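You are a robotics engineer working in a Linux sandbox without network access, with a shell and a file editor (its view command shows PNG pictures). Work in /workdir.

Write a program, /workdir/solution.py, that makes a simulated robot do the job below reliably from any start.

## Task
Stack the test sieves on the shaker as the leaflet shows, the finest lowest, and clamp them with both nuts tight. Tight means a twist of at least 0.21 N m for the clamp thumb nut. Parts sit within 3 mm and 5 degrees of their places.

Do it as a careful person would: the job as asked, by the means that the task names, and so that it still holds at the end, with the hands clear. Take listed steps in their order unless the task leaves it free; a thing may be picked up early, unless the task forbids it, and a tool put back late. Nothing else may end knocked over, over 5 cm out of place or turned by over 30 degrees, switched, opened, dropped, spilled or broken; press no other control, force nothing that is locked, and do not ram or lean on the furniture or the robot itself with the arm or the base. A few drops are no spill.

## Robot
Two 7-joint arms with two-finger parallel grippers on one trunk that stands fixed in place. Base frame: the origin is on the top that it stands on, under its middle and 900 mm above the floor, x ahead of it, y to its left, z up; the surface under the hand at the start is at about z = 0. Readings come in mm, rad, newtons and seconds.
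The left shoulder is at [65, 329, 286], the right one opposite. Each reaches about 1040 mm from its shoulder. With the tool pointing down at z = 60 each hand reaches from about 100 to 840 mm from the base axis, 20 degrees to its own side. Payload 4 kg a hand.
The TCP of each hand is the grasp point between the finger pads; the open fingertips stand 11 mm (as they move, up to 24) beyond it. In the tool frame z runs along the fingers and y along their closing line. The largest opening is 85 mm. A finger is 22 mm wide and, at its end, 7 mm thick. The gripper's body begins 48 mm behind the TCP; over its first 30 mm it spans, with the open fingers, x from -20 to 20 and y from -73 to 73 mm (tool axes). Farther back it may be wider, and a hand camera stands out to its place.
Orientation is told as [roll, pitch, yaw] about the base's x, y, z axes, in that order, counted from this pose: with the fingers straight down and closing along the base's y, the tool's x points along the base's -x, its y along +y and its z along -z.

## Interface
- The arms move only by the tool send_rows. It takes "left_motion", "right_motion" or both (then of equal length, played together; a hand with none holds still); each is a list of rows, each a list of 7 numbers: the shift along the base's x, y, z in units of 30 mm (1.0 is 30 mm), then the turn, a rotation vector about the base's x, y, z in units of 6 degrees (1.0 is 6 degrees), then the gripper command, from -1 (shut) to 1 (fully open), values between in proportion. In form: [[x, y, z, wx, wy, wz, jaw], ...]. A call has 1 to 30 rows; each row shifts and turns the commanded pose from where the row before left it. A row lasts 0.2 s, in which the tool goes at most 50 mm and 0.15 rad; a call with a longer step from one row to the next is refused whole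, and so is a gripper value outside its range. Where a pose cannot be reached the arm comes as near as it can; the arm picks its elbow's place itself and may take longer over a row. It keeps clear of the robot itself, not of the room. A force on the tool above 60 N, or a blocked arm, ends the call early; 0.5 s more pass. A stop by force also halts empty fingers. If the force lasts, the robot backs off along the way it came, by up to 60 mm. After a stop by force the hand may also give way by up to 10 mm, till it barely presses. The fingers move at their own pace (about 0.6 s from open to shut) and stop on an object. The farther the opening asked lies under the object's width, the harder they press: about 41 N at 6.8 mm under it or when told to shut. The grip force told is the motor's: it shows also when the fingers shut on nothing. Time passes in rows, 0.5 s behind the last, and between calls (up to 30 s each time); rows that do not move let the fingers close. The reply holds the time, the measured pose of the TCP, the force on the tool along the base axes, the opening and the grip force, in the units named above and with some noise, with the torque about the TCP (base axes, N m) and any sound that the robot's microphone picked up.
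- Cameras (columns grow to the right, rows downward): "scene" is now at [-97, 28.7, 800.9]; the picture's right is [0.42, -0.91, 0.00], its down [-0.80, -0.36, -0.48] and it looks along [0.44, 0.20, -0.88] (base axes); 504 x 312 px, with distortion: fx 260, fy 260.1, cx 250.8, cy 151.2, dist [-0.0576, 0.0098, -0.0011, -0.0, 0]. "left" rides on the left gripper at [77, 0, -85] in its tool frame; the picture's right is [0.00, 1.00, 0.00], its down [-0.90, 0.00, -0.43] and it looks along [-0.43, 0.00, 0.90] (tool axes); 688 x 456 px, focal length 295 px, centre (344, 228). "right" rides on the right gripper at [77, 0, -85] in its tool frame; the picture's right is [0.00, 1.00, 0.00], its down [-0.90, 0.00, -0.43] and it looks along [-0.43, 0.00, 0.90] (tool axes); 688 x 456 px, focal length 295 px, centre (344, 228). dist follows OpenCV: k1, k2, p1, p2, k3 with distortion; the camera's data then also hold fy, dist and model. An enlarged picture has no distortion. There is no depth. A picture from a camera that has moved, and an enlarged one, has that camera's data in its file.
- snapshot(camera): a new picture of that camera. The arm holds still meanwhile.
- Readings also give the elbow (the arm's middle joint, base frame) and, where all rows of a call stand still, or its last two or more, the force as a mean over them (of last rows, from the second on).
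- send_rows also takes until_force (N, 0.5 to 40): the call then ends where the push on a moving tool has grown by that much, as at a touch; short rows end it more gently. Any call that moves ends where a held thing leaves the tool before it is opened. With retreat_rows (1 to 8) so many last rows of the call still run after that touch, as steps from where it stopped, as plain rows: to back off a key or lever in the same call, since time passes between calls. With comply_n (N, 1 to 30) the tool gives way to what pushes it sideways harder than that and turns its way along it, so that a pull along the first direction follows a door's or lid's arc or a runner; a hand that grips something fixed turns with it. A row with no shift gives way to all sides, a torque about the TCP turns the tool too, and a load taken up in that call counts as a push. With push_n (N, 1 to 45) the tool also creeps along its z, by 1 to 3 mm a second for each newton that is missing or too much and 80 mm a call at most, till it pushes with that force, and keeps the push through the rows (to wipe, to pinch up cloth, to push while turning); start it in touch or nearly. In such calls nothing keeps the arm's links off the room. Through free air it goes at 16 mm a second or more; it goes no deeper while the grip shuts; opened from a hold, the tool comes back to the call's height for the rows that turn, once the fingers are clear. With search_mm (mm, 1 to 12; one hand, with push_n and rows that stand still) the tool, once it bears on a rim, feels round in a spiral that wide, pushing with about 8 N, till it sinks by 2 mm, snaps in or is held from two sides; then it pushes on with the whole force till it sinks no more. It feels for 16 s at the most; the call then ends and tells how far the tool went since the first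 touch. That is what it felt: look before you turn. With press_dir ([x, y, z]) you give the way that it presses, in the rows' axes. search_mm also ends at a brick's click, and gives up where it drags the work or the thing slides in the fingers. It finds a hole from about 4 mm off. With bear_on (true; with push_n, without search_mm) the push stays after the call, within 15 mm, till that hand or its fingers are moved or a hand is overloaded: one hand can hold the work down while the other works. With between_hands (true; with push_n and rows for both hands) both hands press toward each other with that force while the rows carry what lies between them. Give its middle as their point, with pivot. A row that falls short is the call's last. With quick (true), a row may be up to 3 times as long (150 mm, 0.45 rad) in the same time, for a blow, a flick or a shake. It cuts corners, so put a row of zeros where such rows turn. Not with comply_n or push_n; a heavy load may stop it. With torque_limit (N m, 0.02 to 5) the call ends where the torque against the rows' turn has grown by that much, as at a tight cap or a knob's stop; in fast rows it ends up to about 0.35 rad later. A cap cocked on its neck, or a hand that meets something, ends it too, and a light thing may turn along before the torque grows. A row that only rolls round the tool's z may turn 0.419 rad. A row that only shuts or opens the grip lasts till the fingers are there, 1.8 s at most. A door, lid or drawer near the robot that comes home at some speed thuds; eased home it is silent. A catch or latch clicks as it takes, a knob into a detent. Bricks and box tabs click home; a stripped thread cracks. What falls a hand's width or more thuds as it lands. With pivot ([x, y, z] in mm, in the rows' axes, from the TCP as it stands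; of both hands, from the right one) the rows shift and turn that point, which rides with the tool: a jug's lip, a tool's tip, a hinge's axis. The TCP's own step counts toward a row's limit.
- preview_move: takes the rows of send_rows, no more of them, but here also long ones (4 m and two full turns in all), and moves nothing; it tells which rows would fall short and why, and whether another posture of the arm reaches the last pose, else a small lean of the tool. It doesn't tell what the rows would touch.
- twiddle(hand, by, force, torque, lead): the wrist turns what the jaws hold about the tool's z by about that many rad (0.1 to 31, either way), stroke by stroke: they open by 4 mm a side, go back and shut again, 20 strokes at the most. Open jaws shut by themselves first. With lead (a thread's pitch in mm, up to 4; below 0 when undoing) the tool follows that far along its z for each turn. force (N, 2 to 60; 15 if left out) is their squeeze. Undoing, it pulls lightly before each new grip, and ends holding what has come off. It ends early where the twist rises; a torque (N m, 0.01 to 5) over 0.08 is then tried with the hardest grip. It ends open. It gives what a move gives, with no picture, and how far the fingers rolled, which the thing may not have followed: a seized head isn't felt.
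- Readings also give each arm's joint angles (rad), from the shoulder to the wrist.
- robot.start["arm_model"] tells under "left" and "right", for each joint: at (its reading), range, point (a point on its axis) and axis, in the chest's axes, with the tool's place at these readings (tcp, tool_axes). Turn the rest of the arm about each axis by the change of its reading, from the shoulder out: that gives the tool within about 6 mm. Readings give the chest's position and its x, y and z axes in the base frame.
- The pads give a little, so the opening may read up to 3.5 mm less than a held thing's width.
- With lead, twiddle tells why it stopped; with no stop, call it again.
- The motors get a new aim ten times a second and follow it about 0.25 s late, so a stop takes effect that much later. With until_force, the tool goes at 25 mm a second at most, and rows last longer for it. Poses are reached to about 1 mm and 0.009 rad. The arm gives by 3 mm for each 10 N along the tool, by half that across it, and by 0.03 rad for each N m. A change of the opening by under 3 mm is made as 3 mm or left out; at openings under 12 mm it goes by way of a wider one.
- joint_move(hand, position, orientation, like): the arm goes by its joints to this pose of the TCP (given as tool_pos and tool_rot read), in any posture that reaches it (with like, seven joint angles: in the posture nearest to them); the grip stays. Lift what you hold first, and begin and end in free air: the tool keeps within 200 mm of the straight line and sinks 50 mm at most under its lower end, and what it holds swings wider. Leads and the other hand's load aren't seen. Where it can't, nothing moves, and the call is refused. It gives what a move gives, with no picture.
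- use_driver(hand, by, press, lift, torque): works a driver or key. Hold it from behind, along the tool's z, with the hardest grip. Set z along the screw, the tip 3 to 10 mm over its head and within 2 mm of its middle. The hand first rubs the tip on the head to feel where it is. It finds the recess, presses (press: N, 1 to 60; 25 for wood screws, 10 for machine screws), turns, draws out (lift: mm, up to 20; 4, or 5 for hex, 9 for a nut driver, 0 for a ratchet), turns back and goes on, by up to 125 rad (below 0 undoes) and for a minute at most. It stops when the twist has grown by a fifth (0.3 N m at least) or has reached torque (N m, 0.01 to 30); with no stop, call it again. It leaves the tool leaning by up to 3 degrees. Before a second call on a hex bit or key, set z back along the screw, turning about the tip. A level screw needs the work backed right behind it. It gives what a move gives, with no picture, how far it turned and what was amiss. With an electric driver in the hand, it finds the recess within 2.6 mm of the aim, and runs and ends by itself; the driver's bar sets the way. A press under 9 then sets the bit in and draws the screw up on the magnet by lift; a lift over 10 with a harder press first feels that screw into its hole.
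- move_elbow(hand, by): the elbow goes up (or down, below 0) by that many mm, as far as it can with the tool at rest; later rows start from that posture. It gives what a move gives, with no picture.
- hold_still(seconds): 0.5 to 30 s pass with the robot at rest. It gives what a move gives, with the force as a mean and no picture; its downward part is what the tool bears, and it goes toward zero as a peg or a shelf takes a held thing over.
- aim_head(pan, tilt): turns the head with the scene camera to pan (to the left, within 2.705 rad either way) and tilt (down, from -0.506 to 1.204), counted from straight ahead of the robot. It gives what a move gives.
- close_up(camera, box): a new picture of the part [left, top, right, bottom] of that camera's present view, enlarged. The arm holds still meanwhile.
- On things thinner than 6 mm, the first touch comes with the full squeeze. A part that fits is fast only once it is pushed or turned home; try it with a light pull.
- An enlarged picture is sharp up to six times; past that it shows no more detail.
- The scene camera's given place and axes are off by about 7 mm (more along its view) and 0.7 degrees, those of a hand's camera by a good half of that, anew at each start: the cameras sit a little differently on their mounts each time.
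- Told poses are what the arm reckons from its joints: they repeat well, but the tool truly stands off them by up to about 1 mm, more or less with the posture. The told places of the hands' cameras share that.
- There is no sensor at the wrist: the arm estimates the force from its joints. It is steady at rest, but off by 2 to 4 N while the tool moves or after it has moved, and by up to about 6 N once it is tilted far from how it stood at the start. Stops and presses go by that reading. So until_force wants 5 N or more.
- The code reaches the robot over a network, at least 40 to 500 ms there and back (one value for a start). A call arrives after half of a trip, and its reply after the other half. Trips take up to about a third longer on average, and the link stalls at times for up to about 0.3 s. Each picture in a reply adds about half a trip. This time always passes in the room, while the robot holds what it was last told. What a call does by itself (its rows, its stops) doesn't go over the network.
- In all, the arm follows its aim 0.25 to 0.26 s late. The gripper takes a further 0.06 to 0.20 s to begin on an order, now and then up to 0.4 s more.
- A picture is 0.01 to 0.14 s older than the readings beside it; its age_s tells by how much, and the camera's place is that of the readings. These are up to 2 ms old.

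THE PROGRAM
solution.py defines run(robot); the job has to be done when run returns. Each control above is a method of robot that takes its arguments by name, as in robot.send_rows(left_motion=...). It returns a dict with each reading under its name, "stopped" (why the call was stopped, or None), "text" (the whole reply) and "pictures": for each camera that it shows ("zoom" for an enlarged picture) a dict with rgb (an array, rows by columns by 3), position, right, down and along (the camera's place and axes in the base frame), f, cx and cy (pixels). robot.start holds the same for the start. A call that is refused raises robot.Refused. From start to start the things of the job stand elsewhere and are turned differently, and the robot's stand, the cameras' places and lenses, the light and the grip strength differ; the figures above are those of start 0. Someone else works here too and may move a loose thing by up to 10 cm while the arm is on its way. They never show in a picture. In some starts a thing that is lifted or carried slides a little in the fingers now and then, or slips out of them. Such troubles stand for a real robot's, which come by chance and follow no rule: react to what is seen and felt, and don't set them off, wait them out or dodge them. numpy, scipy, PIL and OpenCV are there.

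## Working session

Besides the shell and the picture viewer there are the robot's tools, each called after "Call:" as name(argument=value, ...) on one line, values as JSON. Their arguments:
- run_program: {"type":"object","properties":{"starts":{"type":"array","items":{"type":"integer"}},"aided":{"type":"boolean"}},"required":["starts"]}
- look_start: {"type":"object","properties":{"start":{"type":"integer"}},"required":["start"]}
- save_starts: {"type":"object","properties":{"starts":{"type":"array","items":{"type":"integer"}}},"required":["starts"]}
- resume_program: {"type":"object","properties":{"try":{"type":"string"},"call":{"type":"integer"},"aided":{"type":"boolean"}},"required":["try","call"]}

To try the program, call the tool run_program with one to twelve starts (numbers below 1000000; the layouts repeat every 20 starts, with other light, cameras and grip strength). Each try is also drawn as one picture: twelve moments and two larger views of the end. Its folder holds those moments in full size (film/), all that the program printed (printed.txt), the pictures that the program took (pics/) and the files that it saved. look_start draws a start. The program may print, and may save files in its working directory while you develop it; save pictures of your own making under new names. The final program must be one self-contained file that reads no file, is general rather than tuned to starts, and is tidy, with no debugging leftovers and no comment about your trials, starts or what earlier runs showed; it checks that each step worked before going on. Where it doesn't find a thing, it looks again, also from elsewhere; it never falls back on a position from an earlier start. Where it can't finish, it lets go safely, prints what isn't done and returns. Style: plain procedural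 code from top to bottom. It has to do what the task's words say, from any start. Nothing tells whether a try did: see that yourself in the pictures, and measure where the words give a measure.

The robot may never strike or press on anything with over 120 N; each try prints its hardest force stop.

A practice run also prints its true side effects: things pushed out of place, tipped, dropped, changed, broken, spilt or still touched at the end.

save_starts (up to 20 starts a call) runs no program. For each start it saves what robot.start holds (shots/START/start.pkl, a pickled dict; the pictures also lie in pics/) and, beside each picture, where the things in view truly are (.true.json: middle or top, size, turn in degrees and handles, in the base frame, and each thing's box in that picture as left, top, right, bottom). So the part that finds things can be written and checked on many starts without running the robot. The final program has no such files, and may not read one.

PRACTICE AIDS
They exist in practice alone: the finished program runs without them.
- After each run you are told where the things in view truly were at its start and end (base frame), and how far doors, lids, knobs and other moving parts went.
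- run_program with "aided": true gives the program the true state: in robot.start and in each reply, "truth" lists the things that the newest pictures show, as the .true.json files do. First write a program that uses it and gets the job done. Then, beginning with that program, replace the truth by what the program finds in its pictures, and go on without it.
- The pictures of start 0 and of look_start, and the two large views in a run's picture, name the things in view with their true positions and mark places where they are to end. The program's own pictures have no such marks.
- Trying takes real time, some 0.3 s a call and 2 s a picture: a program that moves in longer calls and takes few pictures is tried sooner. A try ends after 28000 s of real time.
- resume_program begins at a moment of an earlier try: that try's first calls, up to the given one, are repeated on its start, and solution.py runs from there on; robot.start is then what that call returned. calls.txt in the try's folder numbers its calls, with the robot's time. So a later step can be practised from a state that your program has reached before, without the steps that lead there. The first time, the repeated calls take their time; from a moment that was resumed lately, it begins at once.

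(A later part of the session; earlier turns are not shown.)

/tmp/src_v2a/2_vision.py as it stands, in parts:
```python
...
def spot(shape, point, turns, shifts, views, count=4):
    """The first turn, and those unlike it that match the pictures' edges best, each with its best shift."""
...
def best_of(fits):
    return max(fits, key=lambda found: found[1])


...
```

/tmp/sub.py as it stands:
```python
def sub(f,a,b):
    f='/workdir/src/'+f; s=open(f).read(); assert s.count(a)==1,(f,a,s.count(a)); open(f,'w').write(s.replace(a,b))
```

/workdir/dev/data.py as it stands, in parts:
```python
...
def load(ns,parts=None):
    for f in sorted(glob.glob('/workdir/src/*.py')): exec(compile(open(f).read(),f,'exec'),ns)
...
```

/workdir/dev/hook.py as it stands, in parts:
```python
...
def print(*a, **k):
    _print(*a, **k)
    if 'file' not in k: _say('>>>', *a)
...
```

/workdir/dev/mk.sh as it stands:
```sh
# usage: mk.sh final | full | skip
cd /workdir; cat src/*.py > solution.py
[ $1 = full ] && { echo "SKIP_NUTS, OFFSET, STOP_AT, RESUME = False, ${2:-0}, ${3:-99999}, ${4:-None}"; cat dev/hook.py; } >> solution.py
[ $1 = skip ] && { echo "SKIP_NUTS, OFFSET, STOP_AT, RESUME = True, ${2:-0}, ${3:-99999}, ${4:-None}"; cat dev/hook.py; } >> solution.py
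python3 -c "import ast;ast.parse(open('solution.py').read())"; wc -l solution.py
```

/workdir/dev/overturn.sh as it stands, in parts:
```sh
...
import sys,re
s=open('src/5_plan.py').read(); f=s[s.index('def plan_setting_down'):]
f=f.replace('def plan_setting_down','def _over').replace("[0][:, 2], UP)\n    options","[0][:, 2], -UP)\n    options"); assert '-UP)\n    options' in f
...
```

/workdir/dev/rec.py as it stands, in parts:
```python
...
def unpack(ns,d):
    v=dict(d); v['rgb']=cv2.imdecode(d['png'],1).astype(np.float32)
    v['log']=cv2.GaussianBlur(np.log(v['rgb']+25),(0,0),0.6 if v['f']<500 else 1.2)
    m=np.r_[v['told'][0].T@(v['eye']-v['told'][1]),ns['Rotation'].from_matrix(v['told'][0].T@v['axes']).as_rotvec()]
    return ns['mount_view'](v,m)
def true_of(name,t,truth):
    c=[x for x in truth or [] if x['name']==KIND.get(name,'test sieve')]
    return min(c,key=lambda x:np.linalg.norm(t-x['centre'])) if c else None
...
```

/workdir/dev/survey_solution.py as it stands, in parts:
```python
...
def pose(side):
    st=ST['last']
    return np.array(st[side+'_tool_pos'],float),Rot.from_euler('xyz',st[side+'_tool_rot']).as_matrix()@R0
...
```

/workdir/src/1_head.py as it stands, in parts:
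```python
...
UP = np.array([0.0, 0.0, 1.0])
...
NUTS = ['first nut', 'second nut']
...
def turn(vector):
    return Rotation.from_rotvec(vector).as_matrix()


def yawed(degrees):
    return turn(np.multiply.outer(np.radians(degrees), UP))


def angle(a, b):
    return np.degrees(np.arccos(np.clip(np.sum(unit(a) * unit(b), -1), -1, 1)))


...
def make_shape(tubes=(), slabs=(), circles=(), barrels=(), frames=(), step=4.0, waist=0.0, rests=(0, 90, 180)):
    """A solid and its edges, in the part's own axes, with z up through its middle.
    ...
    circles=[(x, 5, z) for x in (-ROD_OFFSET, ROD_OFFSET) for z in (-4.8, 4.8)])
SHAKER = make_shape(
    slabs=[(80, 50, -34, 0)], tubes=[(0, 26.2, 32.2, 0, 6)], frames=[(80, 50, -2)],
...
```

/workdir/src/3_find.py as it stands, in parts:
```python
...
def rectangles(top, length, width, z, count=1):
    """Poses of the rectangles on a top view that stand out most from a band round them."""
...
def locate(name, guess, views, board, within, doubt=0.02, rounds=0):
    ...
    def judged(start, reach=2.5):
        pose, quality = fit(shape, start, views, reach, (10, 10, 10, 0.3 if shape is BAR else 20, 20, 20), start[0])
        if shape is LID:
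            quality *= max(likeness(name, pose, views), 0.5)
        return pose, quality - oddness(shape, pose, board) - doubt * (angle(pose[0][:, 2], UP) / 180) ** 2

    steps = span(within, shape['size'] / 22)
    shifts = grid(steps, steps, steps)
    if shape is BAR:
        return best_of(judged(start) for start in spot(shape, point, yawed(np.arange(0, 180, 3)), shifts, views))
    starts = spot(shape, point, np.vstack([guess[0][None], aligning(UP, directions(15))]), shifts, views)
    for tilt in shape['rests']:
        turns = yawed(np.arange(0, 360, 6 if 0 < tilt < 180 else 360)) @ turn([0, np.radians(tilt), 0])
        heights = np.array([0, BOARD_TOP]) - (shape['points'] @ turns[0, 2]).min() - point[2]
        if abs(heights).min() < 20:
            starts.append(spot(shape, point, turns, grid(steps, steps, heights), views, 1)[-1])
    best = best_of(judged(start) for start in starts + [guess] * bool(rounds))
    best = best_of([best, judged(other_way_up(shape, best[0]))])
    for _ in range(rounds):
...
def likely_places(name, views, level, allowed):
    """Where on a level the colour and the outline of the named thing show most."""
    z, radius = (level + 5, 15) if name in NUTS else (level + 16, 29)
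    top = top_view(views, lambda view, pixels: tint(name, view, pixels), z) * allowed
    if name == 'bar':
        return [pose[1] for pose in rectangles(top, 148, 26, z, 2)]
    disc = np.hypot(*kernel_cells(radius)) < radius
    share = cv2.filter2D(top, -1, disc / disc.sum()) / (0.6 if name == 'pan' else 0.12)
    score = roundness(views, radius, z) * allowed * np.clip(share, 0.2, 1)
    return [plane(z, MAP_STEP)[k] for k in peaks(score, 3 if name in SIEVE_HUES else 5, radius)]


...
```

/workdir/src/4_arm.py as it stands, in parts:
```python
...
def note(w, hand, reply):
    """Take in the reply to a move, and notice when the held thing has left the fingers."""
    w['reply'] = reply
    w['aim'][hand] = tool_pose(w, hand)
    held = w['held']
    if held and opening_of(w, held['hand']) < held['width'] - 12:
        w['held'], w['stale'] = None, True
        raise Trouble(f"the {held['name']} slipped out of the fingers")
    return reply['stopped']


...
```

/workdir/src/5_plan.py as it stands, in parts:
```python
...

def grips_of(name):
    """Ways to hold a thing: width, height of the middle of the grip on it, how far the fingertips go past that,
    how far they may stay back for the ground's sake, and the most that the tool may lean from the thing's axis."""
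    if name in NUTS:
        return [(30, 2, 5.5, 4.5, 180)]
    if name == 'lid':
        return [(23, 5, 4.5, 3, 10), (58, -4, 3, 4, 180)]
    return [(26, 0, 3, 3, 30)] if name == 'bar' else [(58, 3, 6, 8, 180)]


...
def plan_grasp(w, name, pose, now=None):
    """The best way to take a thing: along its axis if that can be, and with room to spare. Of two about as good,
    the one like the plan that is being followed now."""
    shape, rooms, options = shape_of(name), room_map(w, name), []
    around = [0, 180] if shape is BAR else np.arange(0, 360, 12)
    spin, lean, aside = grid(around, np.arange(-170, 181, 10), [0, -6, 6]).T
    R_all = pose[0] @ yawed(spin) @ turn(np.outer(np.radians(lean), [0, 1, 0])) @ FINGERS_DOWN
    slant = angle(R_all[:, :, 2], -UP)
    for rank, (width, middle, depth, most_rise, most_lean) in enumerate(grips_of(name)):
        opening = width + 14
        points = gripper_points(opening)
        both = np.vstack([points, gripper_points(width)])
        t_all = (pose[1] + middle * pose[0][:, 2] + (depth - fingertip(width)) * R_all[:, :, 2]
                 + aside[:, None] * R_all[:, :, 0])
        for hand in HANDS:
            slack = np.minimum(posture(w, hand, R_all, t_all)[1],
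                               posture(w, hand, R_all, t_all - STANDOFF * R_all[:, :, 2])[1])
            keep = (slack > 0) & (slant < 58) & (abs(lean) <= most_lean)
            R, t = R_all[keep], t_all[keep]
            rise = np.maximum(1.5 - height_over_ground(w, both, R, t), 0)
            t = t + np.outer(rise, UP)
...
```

```bash
cd /workdir; bash dev/mk.sh final; for s in 622 625 628 631; do echo == $s; grep -E "DEV|>>>|set_down|inspect|pick" runs/034_start$s/log.txt | grep -E "bar|nut|DEV" | head -22 | cut -c1-170; done; ls runs/034_start625
```

```text
1514 solution.py
== 622
   769 c405 inspect bar #63 q 0.67 at [251.   80.9  24.8] tilt 0.0 err [ 1.   0.9 -0.2] true tilt 0
   784 c413 pick bar #64 q 0.57 at [251.2  80.7  25.9] tilt 0.6 err [   1.2    0.7 -282.1] true tilt 0 held [ 0.9 -0.  20. ] lean 0.6 open 26.0
   800 DEV dropped bar from [ 382.9 -104.1  260.8] tilt 52
   925 DEV survey bar ([432.0, -232.0, 14.0], 8) true [([431.0, -232.0, 17.0], 10)]
   972 c492 inspect bar #65 q 0.40 at [ 434.4 -236.5   13.2] tilt 8.5 err [ 3.4 -4.5 -3.8] true tilt 10
   986 c500 pick bar #66 q 0.48 at [ 434.  -236.3   12.6] tilt 9.3 err [   6.    -8.3 -295.4] true tilt 57 held [ 0.5  0.  25.7] lean 11.1 open 26.0
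  1006 DEV dropped bar from [340.6 -77.8 254.9] tilt 54
  1130 DEV survey bar ([333.0, -59.0, 12.0], 0) true [([333.0, -59.0, 17.0], 0)]
  1164 c573 inspect bar #67 q 0.40 at [333.6 -58.6   9.3] tilt 0.0 err [ 0.6  0.4 -7.7] true tilt 0
  1178 c581 pick bar #68 q 0.63 at [334.2 -58.4  17.8] tilt 0.6 err [   3.2    1.6 -290.2] true tilt 0 held [-0.2 -0.  20.1] lean 0.6 open 26.0
  1223 c607 inspect first nut #74 q 0.48 at [237.9 239.6  20. ] tilt 0.0 err [2.9 1.6 0. ] true tilt 0
  1239 c615 pick first nut #75 q 0.50 at [234.5 238.8  18.9] tilt 1.3 err [ -68.5  -17.2 -288.1] true tilt 1 held [ 5.9 -0.  23.2] lean 40.8 open 29.1
  1259 DEV dropped first nut from [353.3 -37.4 295.6] tilt 109
  1378 DEV survey first nut ([337.0, -87.0, 17.0], 4) true [([337.0, -88.0, 20.0], 0)]
  1434 c692 inspect first nut #76 q 0.44 at [336.7 -88.   20. ] tilt 0.0 err [-0.3 -0.   0. ] true tilt 0
  1451 c700 pick first nut #77 q 0.57 at [337.1 -87.6  18.3] tilt 0.0 err [102.1 107.4  -1.7] true tilt 0 held [-0.1 -0.  22.8] lean 0.0 open 29.1
  1512 c729 inspect second nut #82 q 0.35 at [ 238.7 -193.3   20. ] tilt 0.0 err [3.7 1.7 0. ] true tilt 0
  1528 c737 pick second nut #83 q 0.42 at [ 234.5 -195.2   18. ] tilt 0.9 err [ -31.5   -4.2 -292. ] true tilt 0 held [ 5.5 -0.  24. ] lean 41.0 open 29.7
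  1549 DEV dropped second nut from [378.2 218.6 273.1] tilt 120
  1673 DEV survey second nut ([331.0, 307.0, 20.0], 178) true [([330.0, 306.0, 20.0], 180)]
  1716 c816 inspect second nut #84 q 0.52 at [330.2 310.4  20. ] tilt 180.0 err [0.2 4.4 0. ] true tilt 180
  1732 c824 pick second nut #85 q 0.50 at [330.9 307.   19. ] tilt 177.7 err [   8.9  -82.  -292. ] true tilt 179 held [ 5.7  0.  22.8] lean 128.2 open 30.0
== 625
   705 DEV let go at tilt 0
  1062 c551 inspect bar #68 q 0.60 at [200.   29.7  25.4] tilt 0.0 err [-0.  -0.3  0.4] true tilt 0
  1075 c559 pick bar #69 q 0.57 at [200.3  29.5  25.2] tilt 0.6 err [   1.3   -0.5 -283.8] true tilt 0 held [-0.3 -0.  21. ] lean 0.7 open 26.0
  1091 DEV dropped bar from [280.7 242.9 321.5] tilt 50
  1214 DEV survey bar ([180.0, 280.0, 16.0], 0) true [([180.0, 281.0, 17.0], 0)]
  1270 c640 inspect bar #70 q 0.74 at [180.8 280.2  16.3] tilt 0.0 err [ 0.8 -0.8 -0.7] true tilt 0
  1283 c648 pick bar #71 q 0.65 at [181.2 280.2  16.8] tilt 0.4 err [ -17.8    3.2 -291.2] true tilt 1 held [ 0.7 -0.  22. ] lean 9.9 open 26.0
  1300 DEV dropped bar from [ 279.  -178.3  196.8] tilt 46
  1432 DEV survey bar ([506.0, -66.0, 19.0], 2) true [([329.0, -250.0, 25.0], 90)]
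  1432 c719 pick bar 
  1432 >>> Trouble: there is no room to take the bar
  1584 DEV survey bar None true [([329.0, -250.0, 25.0], 90)]
  1584 >>> Trouble: the bar is not to be seen
  1738 DEV survey bar ([505.0, -40.0, 18.0], 2) true [([329.0, -250.0, 25.0], 90)]
  1738 c841 pick bar 
  1738 >>> Trouble: there is no room to take the bar
  1894 DEV survey bar None true [([329.0, -250.0, 25.0], 90)]
  1894 >>> Trouble: the bar is not to be seen
  2047 DEV survey bar ([321.0, -253.0, 21.0], 0) true [([329.0, -250.0, 25.0], 90)]
  2087 c973 inspect bar #72 q 0.23 at [ 340.3 -266.1    9.1] tilt 0.0 err [ 11.3 -16.1 -15.9] true tilt 90
  2087 c973 pick bar 
  2087 >>> Trouble: the bar is not where it was seen
== 628
   614 c396 inspect bar #63 q 0.62 at [235.2  -6.7  23.5] tilt 0.0 err [ 0.2  0.3 -1.5] true tilt 0
   625 c404 pick bar #64 q 0.59 at [235.4  -7.1  25.2] tilt 0.5 err [   0.4   -0.1 -284.8] true tilt 0 held [ 0.2 -0.  19.7] lean 0.5 open 26.0
   640 DEV dropped bar from [ 322.7 -210.2  189. ] tilt 45
   745 DEV survey bar ([310.0, -311.0, 17.0], 0) true [([311.0, -312.0, 17.0], 180)]
   797 c490 inspect bar #65 q 0.72 at [ 311.6 -311.9   15.1] tilt 0.0 err [ 0.6  0.1 -1.9] true tilt 180
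   808 c498 pick bar #66 q 0.55 at [ 311.5 -312.3   17.6] tilt 0.3 err [  29.5  -75.3 -291.4] true tilt 180 held [ 0.7 -0.  19.6] lean 0.2 open 26.0
   844 c526 inspect first nut #72 q 0.41 at [238.9 148.5  20. ] tilt 0.0 err [0.9 1.5 0. ] true tilt 0
   857 c534 pick first nut #73 q 0.44 at [236.5 146.4  19.2] tilt 1.5 err [ -56.5  -64.6 -291.8] true tilt 0 held [ 6.3 -0.  22.1] lean 51.5 open 29.7
   874 DEV dropped first nut from [ 352.7 -165.   316.2] tilt 133
   975 DEV survey first nut ([423.0, -102.0, 19.0], 178) true [([423.0, -102.0, 20.0], 180)]
  1015 c608 inspect first nut #74 q 0.49 at [ 423.3 -102.8   20. ] tilt 180.0 err [ 0.3 -0.8  0. ] true tilt 180
  1029 c616 pick first nut #75 q 0.57 at [ 423.3 -100.8   18.9] tilt 178.6 err [  -9.7   72.2 -291.1] true tilt 179 held [ 7.1  0.  20.6] lean 138.9 open 29.3
  1050 c628 set_down first nut 
  1050 DEV let go at tilt 97
  1164 DEV survey first nut ([185.0, -343.0, 7.0], 5) true [([186.0, -343.0, 8.0], 0)]
  1206 c700 inspect first nut #77 q 0.58 at [ 187.  -342.2    8. ] tilt 0.0 err [1.  0.8 0. ] true tilt 0
  1219 c708 pick first nut #78 q 0.65 at [ 186.3 -342.     6.8] tilt 0.4 err [  -8.7  -48.  -302.2] true tilt 0 held [ 0.5 -0.  21.5] lean 10.0 open 29.7
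  1258 c735 inspect second nut #83 q 0.38 at [388.5 181.6  26.9] tilt 88.1 err [-0.5 -0.4 -0.1] true tilt 90
  1272 c743 pick second nut #84 q 0.59 at [389.7 181.5  24.7] tilt 91.3 err [  57.7  125.5 -210.3] true tilt 0 held [ 0.5 -0.  20.2] lean 83.3 open 29.7
  1295 c754 set_down second nut 
  1295 DEV let go at tilt 0
  1310 c764 inspect second nut #86 q 0.57 at [233.2 145.3  20. ] tilt 0.0 err [1.2 2.3 0. ] true tilt 0
== 631
   688 c406 inspect bar #63 q 0.69 at [242.6 -24.2  24.3] tilt 0.0 err [-0.4 -1.2 -0.7] true tilt 0
   701 c414 pick bar #64 q 0.56 at [242.4 -23.9  25.1] tilt 1.7 err [   0.4   -0.9 -284.9] true tilt 0 held [-0.1 -0.  19.8] lean 1.7 open 25.8
   719 DEV dropped bar from [ 381.7 -205.3  218. ] tilt 49
   835 DEV survey bar ([379.0, -345.0, 16.0], 2) true [([378.0, -351.0, 14.0], 7)]
   867 c491 inspect bar #65 q 0.71 at [ 377.7 -351.5   13.6] tilt 0.0 err [-0.3 -0.5 -0.4] true tilt 7
   879 c499 pick bar #66 q 0.58 at [ 377.5 -351.7   12.7] tilt 4.4 err [  -0.5   -0.7 -297.3] true tilt 7 held [ 0.   0.  21.7] lean 4.5 open 25.8
   896 DEV dropped bar from [ 368.4 -166.7  262.7] tilt 47
  1009 DEV survey bar ([310.0, -244.0, 16.0], 1) true [([310.0, -243.0, 17.0], 180)]
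  1048 c572 inspect bar #67 q 0.77 at [ 310.3 -244.4   15.5] tilt 0.0 err [ 0.3 -1.4 -1.5] true tilt 180
  1061 c580 pick bar #68 q 0.58 at [ 310.5 -244.2   16.5] tilt 0.6 err [   0.5   -0.2 -293.5] true tilt 180 held [-0.4 -0.  20.3] lean 0.6 open 25.8
  1102 c608 inspect first nut #74 q 0.43 at [243.9 108.7  20. ] tilt 0.0 err [ 0.9 -0.3  0. ] true tilt 0
  1116 c616 pick first nut #75 q 0.44 at [240.8 105.7  19. ] tilt 1.5 err [ -60.2  -64.3 -292. ] true tilt 1 held [ 5.6 -0.  23.6] lean 51.4 open 29.3
  1137 DEV dropped first nut from [ 369.3 -137.6  269.5] tilt 130
  1248 DEV survey first nut ([373.0, -136.0, 19.0], 3) true [([374.0, -136.0, 20.0], 0)]
  1288 c692 inspect first nut #76 q 0.55 at [ 373.6 -137.4   20. ] tilt 0.0 err [-0.4 -1.4  0. ] true tilt 0
  1302 c700 pick first nut #77 q 0.65 at [ 373.3 -136.    17.9] tilt 0.3 err [180.3 159.    2.9] true tilt 90 held [-0.2 -0.  22.3] lean 9.9 open 30.0
  1343 c727 inspect second nut #82 q 0.57 at [ 193.9 -295.6   14.9] tilt 88.9 err [ 0.9 -0.6 -0.1] true tilt 90
  1356 c735 pick second nut #83 q 0.57 at [ 193.9 -295.8   14.1] tilt 90.4 err [ -55.1   -3.8 -300.9] true tilt 90 held [ 2.3  0.  17.6] lean 121.5 open 29.3
  1375 c745 set_down second nut 
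  1375 DEV let go at tilt 67
  1497 DEV survey second nut ([259.0, -197.0, 18.0], 4) true [([260.0, -196.0, 20.0], 0)]
  1548 c819 inspect second nut #85 q 0.40 at [ 261.2 -198.9   20. ] tilt 0.0 err [ 1.2 -2.9  0. ] true tilt 0
calls.txt
film
film.png
log.txt
moves.txt
pics
printed.txt
rec.pkl
sheet0.jpg
sheet1.jpg
sheet2.jpg
solution.py
```

```bash
cd /workdir; rm -rf /tmp/src_v2b; cp -r src /tmp/src_v2b; cat > /tmp/e3.py <<'E'
import sys; sys.path.insert(0,'/tmp')
from sub import sub
sub('3_find.py','''        return best_of(judged(start) for start in spot(shape, point, yawed(np.arange(0, 180, 3)), shifts, views))
''','''        return best_of(judged(start) for rest in (np.eye(3), ON_EDGE)
                       for start in spot(shape, point, yawed(np.arange(0, 180, 3)) @ rest, shifts, views))
''')
sub('3_find.py','rectangles(top, 148, 26, z, 2)]','rectangles(top, 148, 26, z, 2) + rectangles(top, 148, 12, z, 2)]')
sub('1_head.py','''SHAKER = make_shape(''','''ON_EDGE = turn([np.pi / 2, 0, 0])  # The bar's axes when it stands on its narrow side.
SHAKER = make_shape(''')
sub('5_plan.py','''def grips_of(name):
    """Ways to hold a thing: width, height of the middle of the grip on it, how far the fingertips go past that,
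    how far they may stay back for the ground's sake, and the most that the tool may lean from the thing's axis."""
    if name in NUTS:
        return [(30, 2, 5.5, 4.5, 180)]
    if name == 'lid':
        return [(23, 5, 4.5, 3, 10), (58, -4, 3, 4, 180)]
    return [(26, 0, 3, 3, 30)] if name == 'bar' else [(58, 3, 6, 8, 180)]
''','''def grips_of(name, R):
    """The axes in which to grip a thing that is turned like R, and the ways to hold it: width, height of the middle
    of the grip on it, how far the fingertips go past that, how far they may stay back for the ground's sake, and the
    most that the tool may lean from the thing's axis."""
    if name in NUTS:
        return R, [(30, 2, 5.5, 4.5, 180)]
    if name == 'lid':
        return R, [(23, 5, 4.5, 3, 10), (58, -4, 3, 4, 180)]
    if name == 'bar':
        return (R @ ON_EDGE.T, [(10, 7, 3, 3, 30)]) if R[2, 1] > 0.7 else (R, [(26, 0, 3, 3, 30)])
    return R, [(58, 3, 6, 8, 180)]
''')
sub('5_plan.py','''    R_all = pose[0] @ yawed(spin) @''','''    frame, grips = grips_of(name, pose[0])
    R_all = frame @ yawed(spin) @''')
sub('5_plan.py','enumerate(grips_of(name))','enumerate(grips)')
sub('5_plan.py','''        t_all = (pose[1] + middle * pose[0][:, 2] +''','''        t_all = (pose[1] + middle * frame[:, 2] +''')
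sub('4_arm.py',"< held['width'] - 12:","< max(held['width'] - 12, 4):")
E
python3 /tmp/e3.py; cat > /tmp/tb.py <<'E'
import sys; sys.path.insert(0,'/workdir/dev')
import os; os.environ['OMP_NUM_THREADS']=os.environ['OPENBLAS_NUM_THREADS']='1'
from rec import *
cv2.setNumThreads(1); np.set_printoptions(precision=0,suppress=True)
ns={}; load(ns); angle=ns['angle']; UP=ns['UP']
cand=ns['candidates']; got={}
def candidates(name,*a):
    got[name]=cand(name,*a) if name=='bar' else []; return got[name]
ns['candidates']=candidates
for a in sys.argv[1:]:
    d,ks=a.split(':'); S=pickle.load(open('runs/'+d+'/rec.pkl','rb'))['surveys']
    for k in eval(ks):
        s=S[k]; w=s['w']
        if 'bar' in w['placed']: continue
        for p in s['views']:
            p['axes']=p['told'][0]@ns['turn'](w['mount'][p['hand']][3:]); p['eye']=p['told'][1]+p['told'][0]@w['mount'][p['hand']][:3]
        V=[unpack(ns,p) for p in s['views']]; ns['look_around']=lambda w: V; w['wrong']={}
        w['placed']=list(ns['STACK']) if 'bar' not in w['handled'] else w['placed']
        T=[x for v in s['views'] for x in v['truth'] or [] if x['name']=='clamp bar'][0]
        t0=time.time(); ns['survey'](w)
        print(d,k,'%.0fs'%(time.time()-t0),'true',T['centre'],T.get('tilt',0),'->',[(p[1].round().tolist(),round(angle(p[0][:,2],UP)),round(float(m),2)) for p,m in sorted(got['bar'],key=lambda x:-x[1])[:3]],flush=True)
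E
(timeout 400 python3 /tmp/tb.py "034_start625:range(3,11)" > /tmp/b0.txt 2>&1 & timeout 400 python3 /tmp/tb.py "034_start622:range(3)" "034_start631:range(3)" "034_start628:range(2)" > /tmp/b1.txt 2>&1; wait); cat /tmp/b0.txt /tmp/b1.txt; grep -n "DEV dropped" -B2 -A3 runs/034_start625/log.txt | cut -c1-100 | tail -7; python3 -c "
import pickle; print(sorted(pickle.load(open('/workdir/runs/034_start625/rec.pkl','rb'))['states'])[:20])"
```

```text
034_start625 3 11s true [329.0, -250.0, 25.0] 90 -> [([329.0, -252.0, 23.0], 90, 0.7), ([514.0, -90.0, 14.0], 90, 0.14)]
034_start625 4 11s true [329.0, -250.0, 25.0] 90 -> [([329.0, -251.0, 22.0], 90, 0.69), ([447.0, 151.0, 10.0], 90, 0.12)]
034_start625 5 11s true [329.0, -250.0, 25.0] 90 -> [([329.0, -252.0, 24.0], 90, 0.73), ([505.0, -40.0, 18.0], 2, 0.13)]
034_start625 6 11s true [329.0, -250.0, 25.0] 90 -> [([329.0, -252.0, 24.0], 90, 0.66), ([507.0, -67.0, 18.0], 3, 0.13)]
034_start625 7 11s true [329.0, -250.0, 25.0] 90 -> [([329.0, -252.0, 23.0], 90, 0.7)]
034_start625 8 11s true [329.0, -250.0, 25.0] 90 -> [([329.0, -252.0, 24.0], 90, 0.72)]
034_start625 9 11s true [329.0, -250.0, 25.0] 90 -> [([329.0, -252.0, 23.0], 90, 0.65), ([447.0, 151.0, 11.0], 89, 0.13)]
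034_start625 10 11s true [329.0, -250.0, 25.0] 90 -> [([329.0, -252.0, 23.0], 90, 0.68)]
034_start622 0 5s true [250.0, 80.0, 25.0] 0 -> [([251.0, 81.0, 23.0], 0, 0.63)]
034_start622 1 11s true [431.0, -232.0, 17.0] 10 -> [([431.0, -232.0, 14.0], 3, 0.45)]
034_start622 2 12s true [333.0, -59.0, 17.0] 0 -> [([333.0, -59.0, 12.0], 0, 0.54), ([559.0, 7.0, 21.0], 90, 0.14)]
034_start631 0 4s true [243.0, -23.0, 25.0] 0 -> [([243.0, -24.0, 23.0], 0, 0.68), ([549.0, -92.0, 29.0], 1, 0.13)]
034_start631 1 10s true [378.0, -351.0, 14.0] 7 -> [([379.0, -345.0, 16.0], 3, 0.56)]
034_start631 2 11s true [310.0, -243.0, 17.0] 180 -> [([310.0, -244.0, 16.0], 1, 0.79)]
034_start628 0 5s true [235.0, -7.0, 25.0] 0 -> [([234.0, -7.0, 24.0], 0, 0.65), ([561.0, -45.0, 10.0], 2, 0.21)]
034_start628 1 11s true [311.0, -312.0, 17.0] 180 -> [([310.0, -311.0, 17.0], 0, 0.76), ([560.0, -62.0, 16.0], 5, 0.2)]
--
130-  1270 c640 plan_grasp bar right slant 10 lean 10
131-  1283 c648 pick bar #71 q 0.65 at [181.2 280.2  16.8] tilt 0.4 err [ -17.8    3.2 -291.2] true 
132:  1300 DEV dropped bar from [ 279.  -178.3  196.8] tilt 46
133-  1432 bias {'right': array([ 0. , -0. , -0.9]), 'left': array([-0.6, -0.5, -0. ])} mount [array
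134-  1432 c719 survey  bar [506. -66.  19.] 2 | firs [125. 210.   5.] 10 | seco [ 156. -318.    7.]
135-  1432 DEV survey bar ([506.0, -66.0, 19.0], 2) true [([329.0, -250.0, 25.0], 90)]
[0, 106, 152, 191, 213, 325, 350, 397, 445, 493, 536, 566, 656, 719, 780, 841, 904, 974, 1034, 1097]
```

```bash
cd /workdir; sed -n 654,658p runs/034_start625/calls.txt; grep "^c65[56] " runs/034_start625/moves.txt | cut -c1-60; bash dev/mk.sh skip 0 950 "('/workdir/runs/034_start625/rec.pkl',656)"
```

```text
654 1295.0 s send_rows
655 1298.8 s hold_still
656 1300.5 s send_rows
657 1301.6 s send_rows
658 1306.3 s joint_move
c655 1298.8 hold_still right 0x []  -> [ 279.1 -178.7  197.8
c656 1300.5 send_rows right 4x [ -0.1   0.5 148.1]  -> [ 278
1664 solution.py
```

Call:
resume_program(try="034_start625", call=656, aided=true)

```text
start 625: the program ran to its end; ended at 1924 s after 294 calls; force stops 0; side effects: none; picture: runs/035_start625/film.png
truly, at the start (base frame, mm): sieve shaker middle [314.0, 44.0, 123.0], turned 73.0 degrees; catch pan middle [387.0, -152.0, 25.0], turned -115.0 degrees; test sieve middle [365.0, 180.0, 25.0], turned -90.0 degrees; test sieve middle [271.0, -162.0, 25.0], turned 134.0 degrees; test sieve middle [174.0, 307.0, 25.0], turned 127.0 degrees; test sieve middle [147.0, -168.0, 22.0], turned 119.0 degrees; test sieve middle [258.0, 188.0, 25.0], turned 62.0 degrees; test sieve middle [266.0, -266.0, 25.0], turned -167.0 degrees; sieve lid middle [359.0, 255.0, 24.0], turned 171.0 degrees; clamp bar middle [200.0, 30.0, 25.0], turned -90.0 degrees; clamp thumb nut middle [127.0, 210.0, 8.0], turned 5.0 degrees; clamp thumb nut middle [156.0, -317.0, 8.0], turned 108.0 degrees; sieve stack leaflet middle [549.0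, 261.0, 133.0], turned -93.0 degrees; print key middle [543.0, -110.0, 79.0], slid to -0.0 (shut 0.0, open 3.0); label printer cover middle [611.0, -70.0, 91.0], turned to -0.0 degrees (shut 0.0, open 95.0); roasted bean jar middle [360.0, 400.0, 50.0], turned -90.0 degrees
truly, at the end (base frame, mm): sieve shaker middle [315.0, 43.0, 123.0], turned 73.0 degrees; catch pan middle [315.0, 43.0, 59.0], turned 81.0 degrees; test sieve middle [315.0, 43.0, 79.0], turned 155.0 degrees; test sieve middle [315.0, 43.0, 99.0], turned 178.0 degrees; test sieve middle [315.0, 43.0, 119.0], turned -135.0 degrees; test sieve middle [316.0, 44.0, 139.0], turned 108.0 degrees; test sieve middle [316.0, 44.0, 159.0], turned 40.0 degrees; test sieve middle [316.0, 43.0, 179.0], turned 5.0 degrees; sieve lid middle [316.0, 43.0, 198.0], turned 39.0 degrees; clamp bar middle [315.0, 42.0, 216.0], turned -107.0 degrees; clamp thumb nut middle [298.0, -12.0, 235.0], turned 178.0 degrees; clamp thumb nut middle [229.0, -111.0, 20.0], turned 46.0 degrees; probe thermometer middle [199.0, 493.0, 9.0], turned -100.0 degrees; sample pouch middle [270.0, -595.0, 6.0]; cup of grounds middle [320.0, 530.0, 33.0], turned -90.0 degrees; teal t-shirt middle [48.0, 784.0, 32.0], its own corners (two of the hem, then the upper outer ends) [[-31.0, 779.0, 1.0], [41.0, 789.0, 1.0], [97.0, 686.0, 1.0], [-7.0, 861.0, 1.0]], the middle of its top edge [132.0, 762.0, 5.0], 20% lying open
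truly, parts that move: print key slides from 0 (shut) to 3 (open) mm: -0 at the start, -0 to -0 on the way, -0 at the end; label printer cover turns from 0 (shut) to 95 (open) degrees: -0 at the start, -0 to -0 on the way, -0 at the end; grinder crank turns from 0 (shut) to 360 (open) degrees: -0 at the start, -0 to -0 on the way, -0 at the end; sealer jaw turns from -24 (shut) to 0 (open) degrees: -24 at the start, -24 to -24 on the way, -24 at the end; sealer timer dial turns from 0 (shut) to 100 (open) degrees: 0 at the start, 0 to 0 on the way, 0 at the end
Trouble: the bar is not where it was seen
```

```bash
cd /workdir; bash dev/mk.sh final; grep -v "bias\|plan_placing" runs/035_start625/log.txt | cut -c1-170 | head -50; awk 'length>120' solution.py | wc -l
```

```text
1520 solution.py
  1433 c719 survey  bar [ 329. -252.   23.] 90 | firs [126. 210.   6.] 5 | seco [ 156. -318.    7.] 5
  1433 c719 plan_grasp bar right slant 1 lean 90
  1480 c732 inspect bar #0 q 0.28 at [ 322.5 -255.8    9.4] tilt 0.1 err [ -6.5  -5.8 -15.6] true tilt 90
  1480 c732 pick bar 
  1480 >>> Trouble: the bar is not where it was seen
  1601 c793 survey  bar [ 329. -252.   23.] 90 | firs [126. 210.   6.] 8 | seco [ 156. -318.    6.] 5
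  1601 c793 plan_grasp bar left slant 0 lean 90
  1640 c801 inspect bar #1 q 0.68 at [ 328.9 -250.8   23.9] tilt 90.1 err [-0.1 -0.8 -1.1] true tilt 90
  1640 c801 plan_grasp bar left slant 0 lean 90
  1653 c809 pick bar #2 q 0.71 at [ 329.1 -250.8   25.8] tilt 88.9 err [  17.1  -37.8 -275.2] true tilt 89 held [-0.7 -0.  27.4] lean 88.7 open 10.1
  1653 c810 measure_held bar #3 q 0.76 at [ 310.7 -209.1  299.7] tilt 89.2 err [-1.3  3.9 -1.3] true tilt 89 held [-4.9 -0.5 29.5] lean 89.2 open 10.1
  1678 c820 set_down bar 
  1678 c820 plan_grasp bar left slant 0 lean 0
  1698 c829 inspect bar #4 q 0.78 at [ 234.9 -102.9   15.7] tilt 0.0 err [-0.1  0.1 -1.3] true tilt 0
  1698 c829 plan_grasp bar left slant 0 lean 0
  1711 c837 pick bar #5 q 0.59 at [ 234.7 -102.9   17.1] tilt 0.5 err [  -0.3   -1.9 -293.9] true tilt 0 held [-0.7  0.  20.5] lean 0.6 open 26.0
  1711 c838 measure_held bar #6 q 0.71 at [ 234.3 -102.1  309.5] tilt 0.3 err [ 0.3 -0.1 -0.5] true tilt 0 held [-0.1 -0.2 21.3] lean 0.4 open 26.0
  1718 c843 measure_seat bar #7 q 0.45 at [314.7  42.8 234.7] tilt 0.0 err [-0.3 -0.2]
  1718 c844 measure_held bar #8 q 0.65 at [379.2  68.4 274. ] tilt 0.3 err [-0.8 -0.6 -1. ] true tilt 0 held [-0.7  0.1 20.4] lean 0.7 open 26.0
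  1722 c847 measure_held bar #9 q 0.63 at [315.   43.2 257.8] tilt 0.1 err [-0.   0.2 -1.2] true tilt 0 held [-0.6  0.2 21.6] lean 0.5 open 26.0
  1732 c850 lower_into bar True above [ 0.2 -0.8 -1.7] F [ 0.2 -0.1  4.9]
  1736 c853 check_seated bar #10 q 0.63 at [315.2  43.1 214.2] tilt 0.3 err [ 0.2  1.1 -1.8] true tilt 0
  1740 c856 plan_grasp first nut right slant 8 lean 0
  1772 c872 inspect first nut #11 q 0.55 at [128.4 209.4   8. ] tilt 0.0 err [ 1.4 -0.6  0. ] true tilt 0
  1772 c872 plan_grasp first nut right slant 10 lean 10
  1786 c880 pick first nut #12 q 0.62 at [127.5 209.8   6.6] tilt 0.1 err [ -17.5    5.8 -303.4] true tilt 1 held [-0.4  0.  22.2] lean 9.7 open 29.6
  1786 c881 measure_held first nut #13 q 0.66 at [144.3 204.1 307.3] tilt 1.5 err [-0.7  0.1 -1.7] true tilt 1 held [-1.7 -0.3 24. ] lean 8.6 open 29.6
  1802 c887 measure_seat first nut #14 q 0.83 at [298.2 -12.6 235. ] tilt 0.0 err [ 0.1 -0.1]
  1802 c888 measure_held first nut #15 q 0.66 at [364.4 -41.8 283.2] tilt 0.7 err [ 1.4 -0.8 -1.8] true tilt 1 held [-1.6  0.2 22.7] lean 8.8 open 29.6
  1806 c891 measure_held first nut #16 q 0.62 at [297.5 -12.7 260. ] tilt 0.3 err [ 0.5 -0.7 -2. ] true tilt 1 held [-0.9  0.1 23.2] lean 8.8 open 29.6
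  1812 c893 lower_into first nut True above [ 0.3 -0.1 -1.1] F [ 0.3 -0.3  3.4]
  1824 c900 centre right [298.2 -12.6 235. ] -> [298.4 -12.7 234.7] moved [ 0.2 -0.  -0.3] [-0.2 -0.   0.1] q0.68 t0 [ 0.1  0.1 -0.1] q0.70 t0 err [ 0.3 -0.2]
  1826 c901 plan_grasp second nut left slant 24 lean 20
  1861 c918 inspect second nut #17 q 0.58 at [ 157.  -316.6    8. ] tilt 0.0 err [1.  0.4 0. ] true tilt 0
  1861 c918 plan_grasp second nut left slant 20 lean 20
  1875 c926 pick second nut #18 q 0.56 at [ 154.6 -318.1    6. ] tilt 0.9 err [ -35.4  -21.1 -304. ] true tilt 1 held [-0.2  0.  22.4] lean 19.4 open 29.3
  1875 c927 measure_held second nut #19 q 0.61 at [ 186.5 -299.4  307.7] tilt 1.4 err [-3.5 -2.4 -2.3] true tilt 1 held [-1.9 -0.  24.7] lean 18.5 open 29.3
  1894 c936 set_down second nut 
  1894 c936 plan_grasp second nut left slant 0 lean 0
  1908 c944 inspect second nut #20 q 0.43 at [ 227.8 -111.9   21. ] tilt 8.4 err [-1.2 -0.9  1. ] true tilt 0
  1908 c944 plan_grasp second nut right slant 8 lean 0
  1924 c950 pick second nut 
0
```

View /workdir/runs/035_start625/sheet0.jpg

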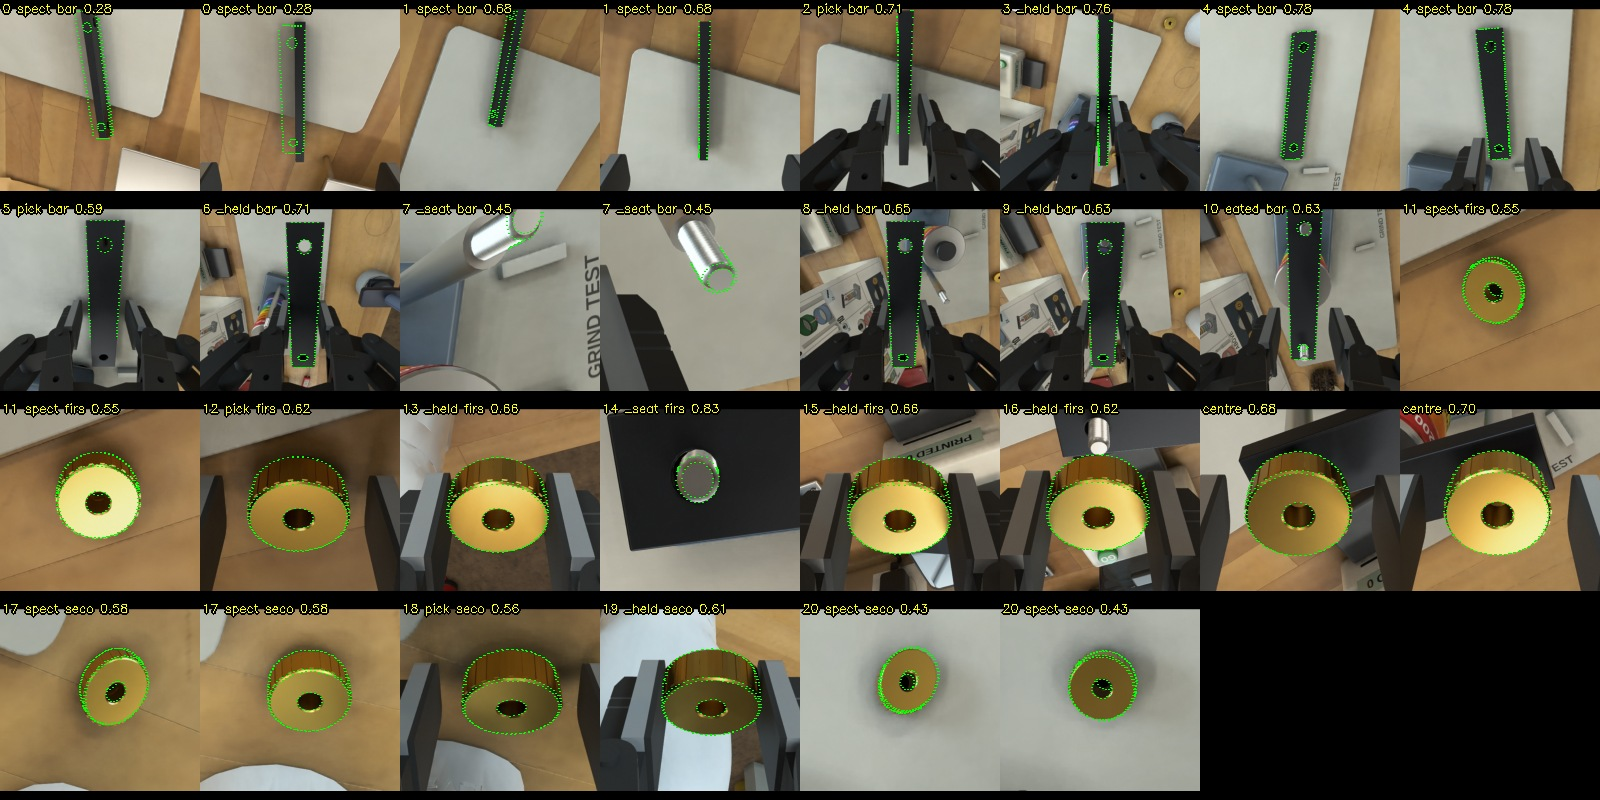

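```bash
cd /workdir; python3 - <<'E'
import sys; sys.path.insert(0,'/tmp')
from sub import sub
sub('3_find.py','''        return best_of(judged(start) for rest in (np.eye(3), ON_EDGE)
                       for start in spot(shape, point, yawed(np.arange(0, 180, 3)) @ rest, shifts, views))
''','''        starts = [start for rest in (np.eye(3), ON_EDGE)
                  for start in spot(shape, point, yawed(np.arange(0, 180, 3)) @ rest, shifts, views)]
        return best_of(judged(start) for start in starts + [guess] * bool(rounds))
''')
E
cat > /tmp/tb2.py <<'E'
import sys; sys.path.insert(0,'/workdir/dev')
from rec import *
ns={}; load(ns)
for d in ('035_start625','034_start622','034_start628','034_start631'):
    for k,r in enumerate(pickle.load(open('runs/'+d+'/rec.pkl','rb'))['rec']):
        if r['fn']=='inspect' and r['name']=='bar':
            V=[unpack(ns,p) for p in r['views']]; w=r['w']
            p,q=ns['locate']('bar',w['things']['bar'],V,w['board'],22 if 'bar' in w['handled'] else 14,rounds=2)
            x=true_of('bar',p[1],V[-1]['truth']); print(d,k,'q %.2f'%q,p[1]-x['centre'],round(ns['angle'](p[0][:,2],ns['UP'])),x.get('tilt',0))
E
timeout 100 python3 /tmp/tb2.py; bash dev/mk.sh final; awk 'length>120' solution.py | wc -l; grep -c "DEV\|_say\|open(" solution.py; python3 - <<'E'
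import ast,builtins
t=ast.parse(open('/workdir/solution.py').read())
top={n.name for n in t.body if isinstance(n,(ast.FunctionDef,ast.ClassDef))}|{x.id for n in t.body if isinstance(n,ast.Assign) for g in n.targets for x in ast.walk(g) if isinstance(x,ast.Name)}
loads={x.id for x in ast.walk(t) if isinstance(x,ast.Name) and isinstance(x.ctx,ast.Load)}
stores={x.id for x in ast.walk(t) if isinstance(x,ast.Name) and isinstance(x.ctx,ast.Store)}|{x.arg for x in ast.walk(t) if isinstance(x,ast.arg)}|{x.name for x in ast.walk(t) if isinstance(x,(ast.FunctionDef,ast.ClassDef,ast.ExceptHandler))}|{(a.asname or a.name) for x in ast.walk(t) if isinstance(x,(ast.Import,ast.ImportFrom)) for a in x.names}
print('unused',top-loads,'undefined',loads-stores-set(dir(builtins)))
E
cp solution.py /tmp/final_v3.py; md5sum solution.py
```

```text
035_start625 0 q 0.69 [-0.43 -0.7  -0.13] 90 90
035_start625 1 q 0.75 [ 0.02 -0.85 -0.68] 90 90
035_start625 4 q 0.78 [-0.12  0.09 -1.26] 0 0
034_start622 63 q 0.60 [ 0.95  0.85 -0.24] 0 0
034_start622 65 q 0.48 [-0.03  0.51 -2.45] 8 10
034_start622 67 q 0.32 [ 0.63  0.36 -7.75] 0 0
034_start628 63 q 0.58 [ 0.21  0.25 -1.48] 1 0
034_start628 65 q 0.72 [ 0.65  0.09 -1.88] 0 180
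034_start631 63 q 0.64 [-0.43 -1.24 -0.74] 1 0
034_start631 65 q 0.70 [-0.31 -0.52 -0.35] 7 7
034_start631 67 q 0.77 [ 0.25 -1.42 -1.47] 0 180
1521 solution.py
0
0
unused {'run'} undefined set()
fd3a939263227a4545b9ceeef51533ea  solution.py
```

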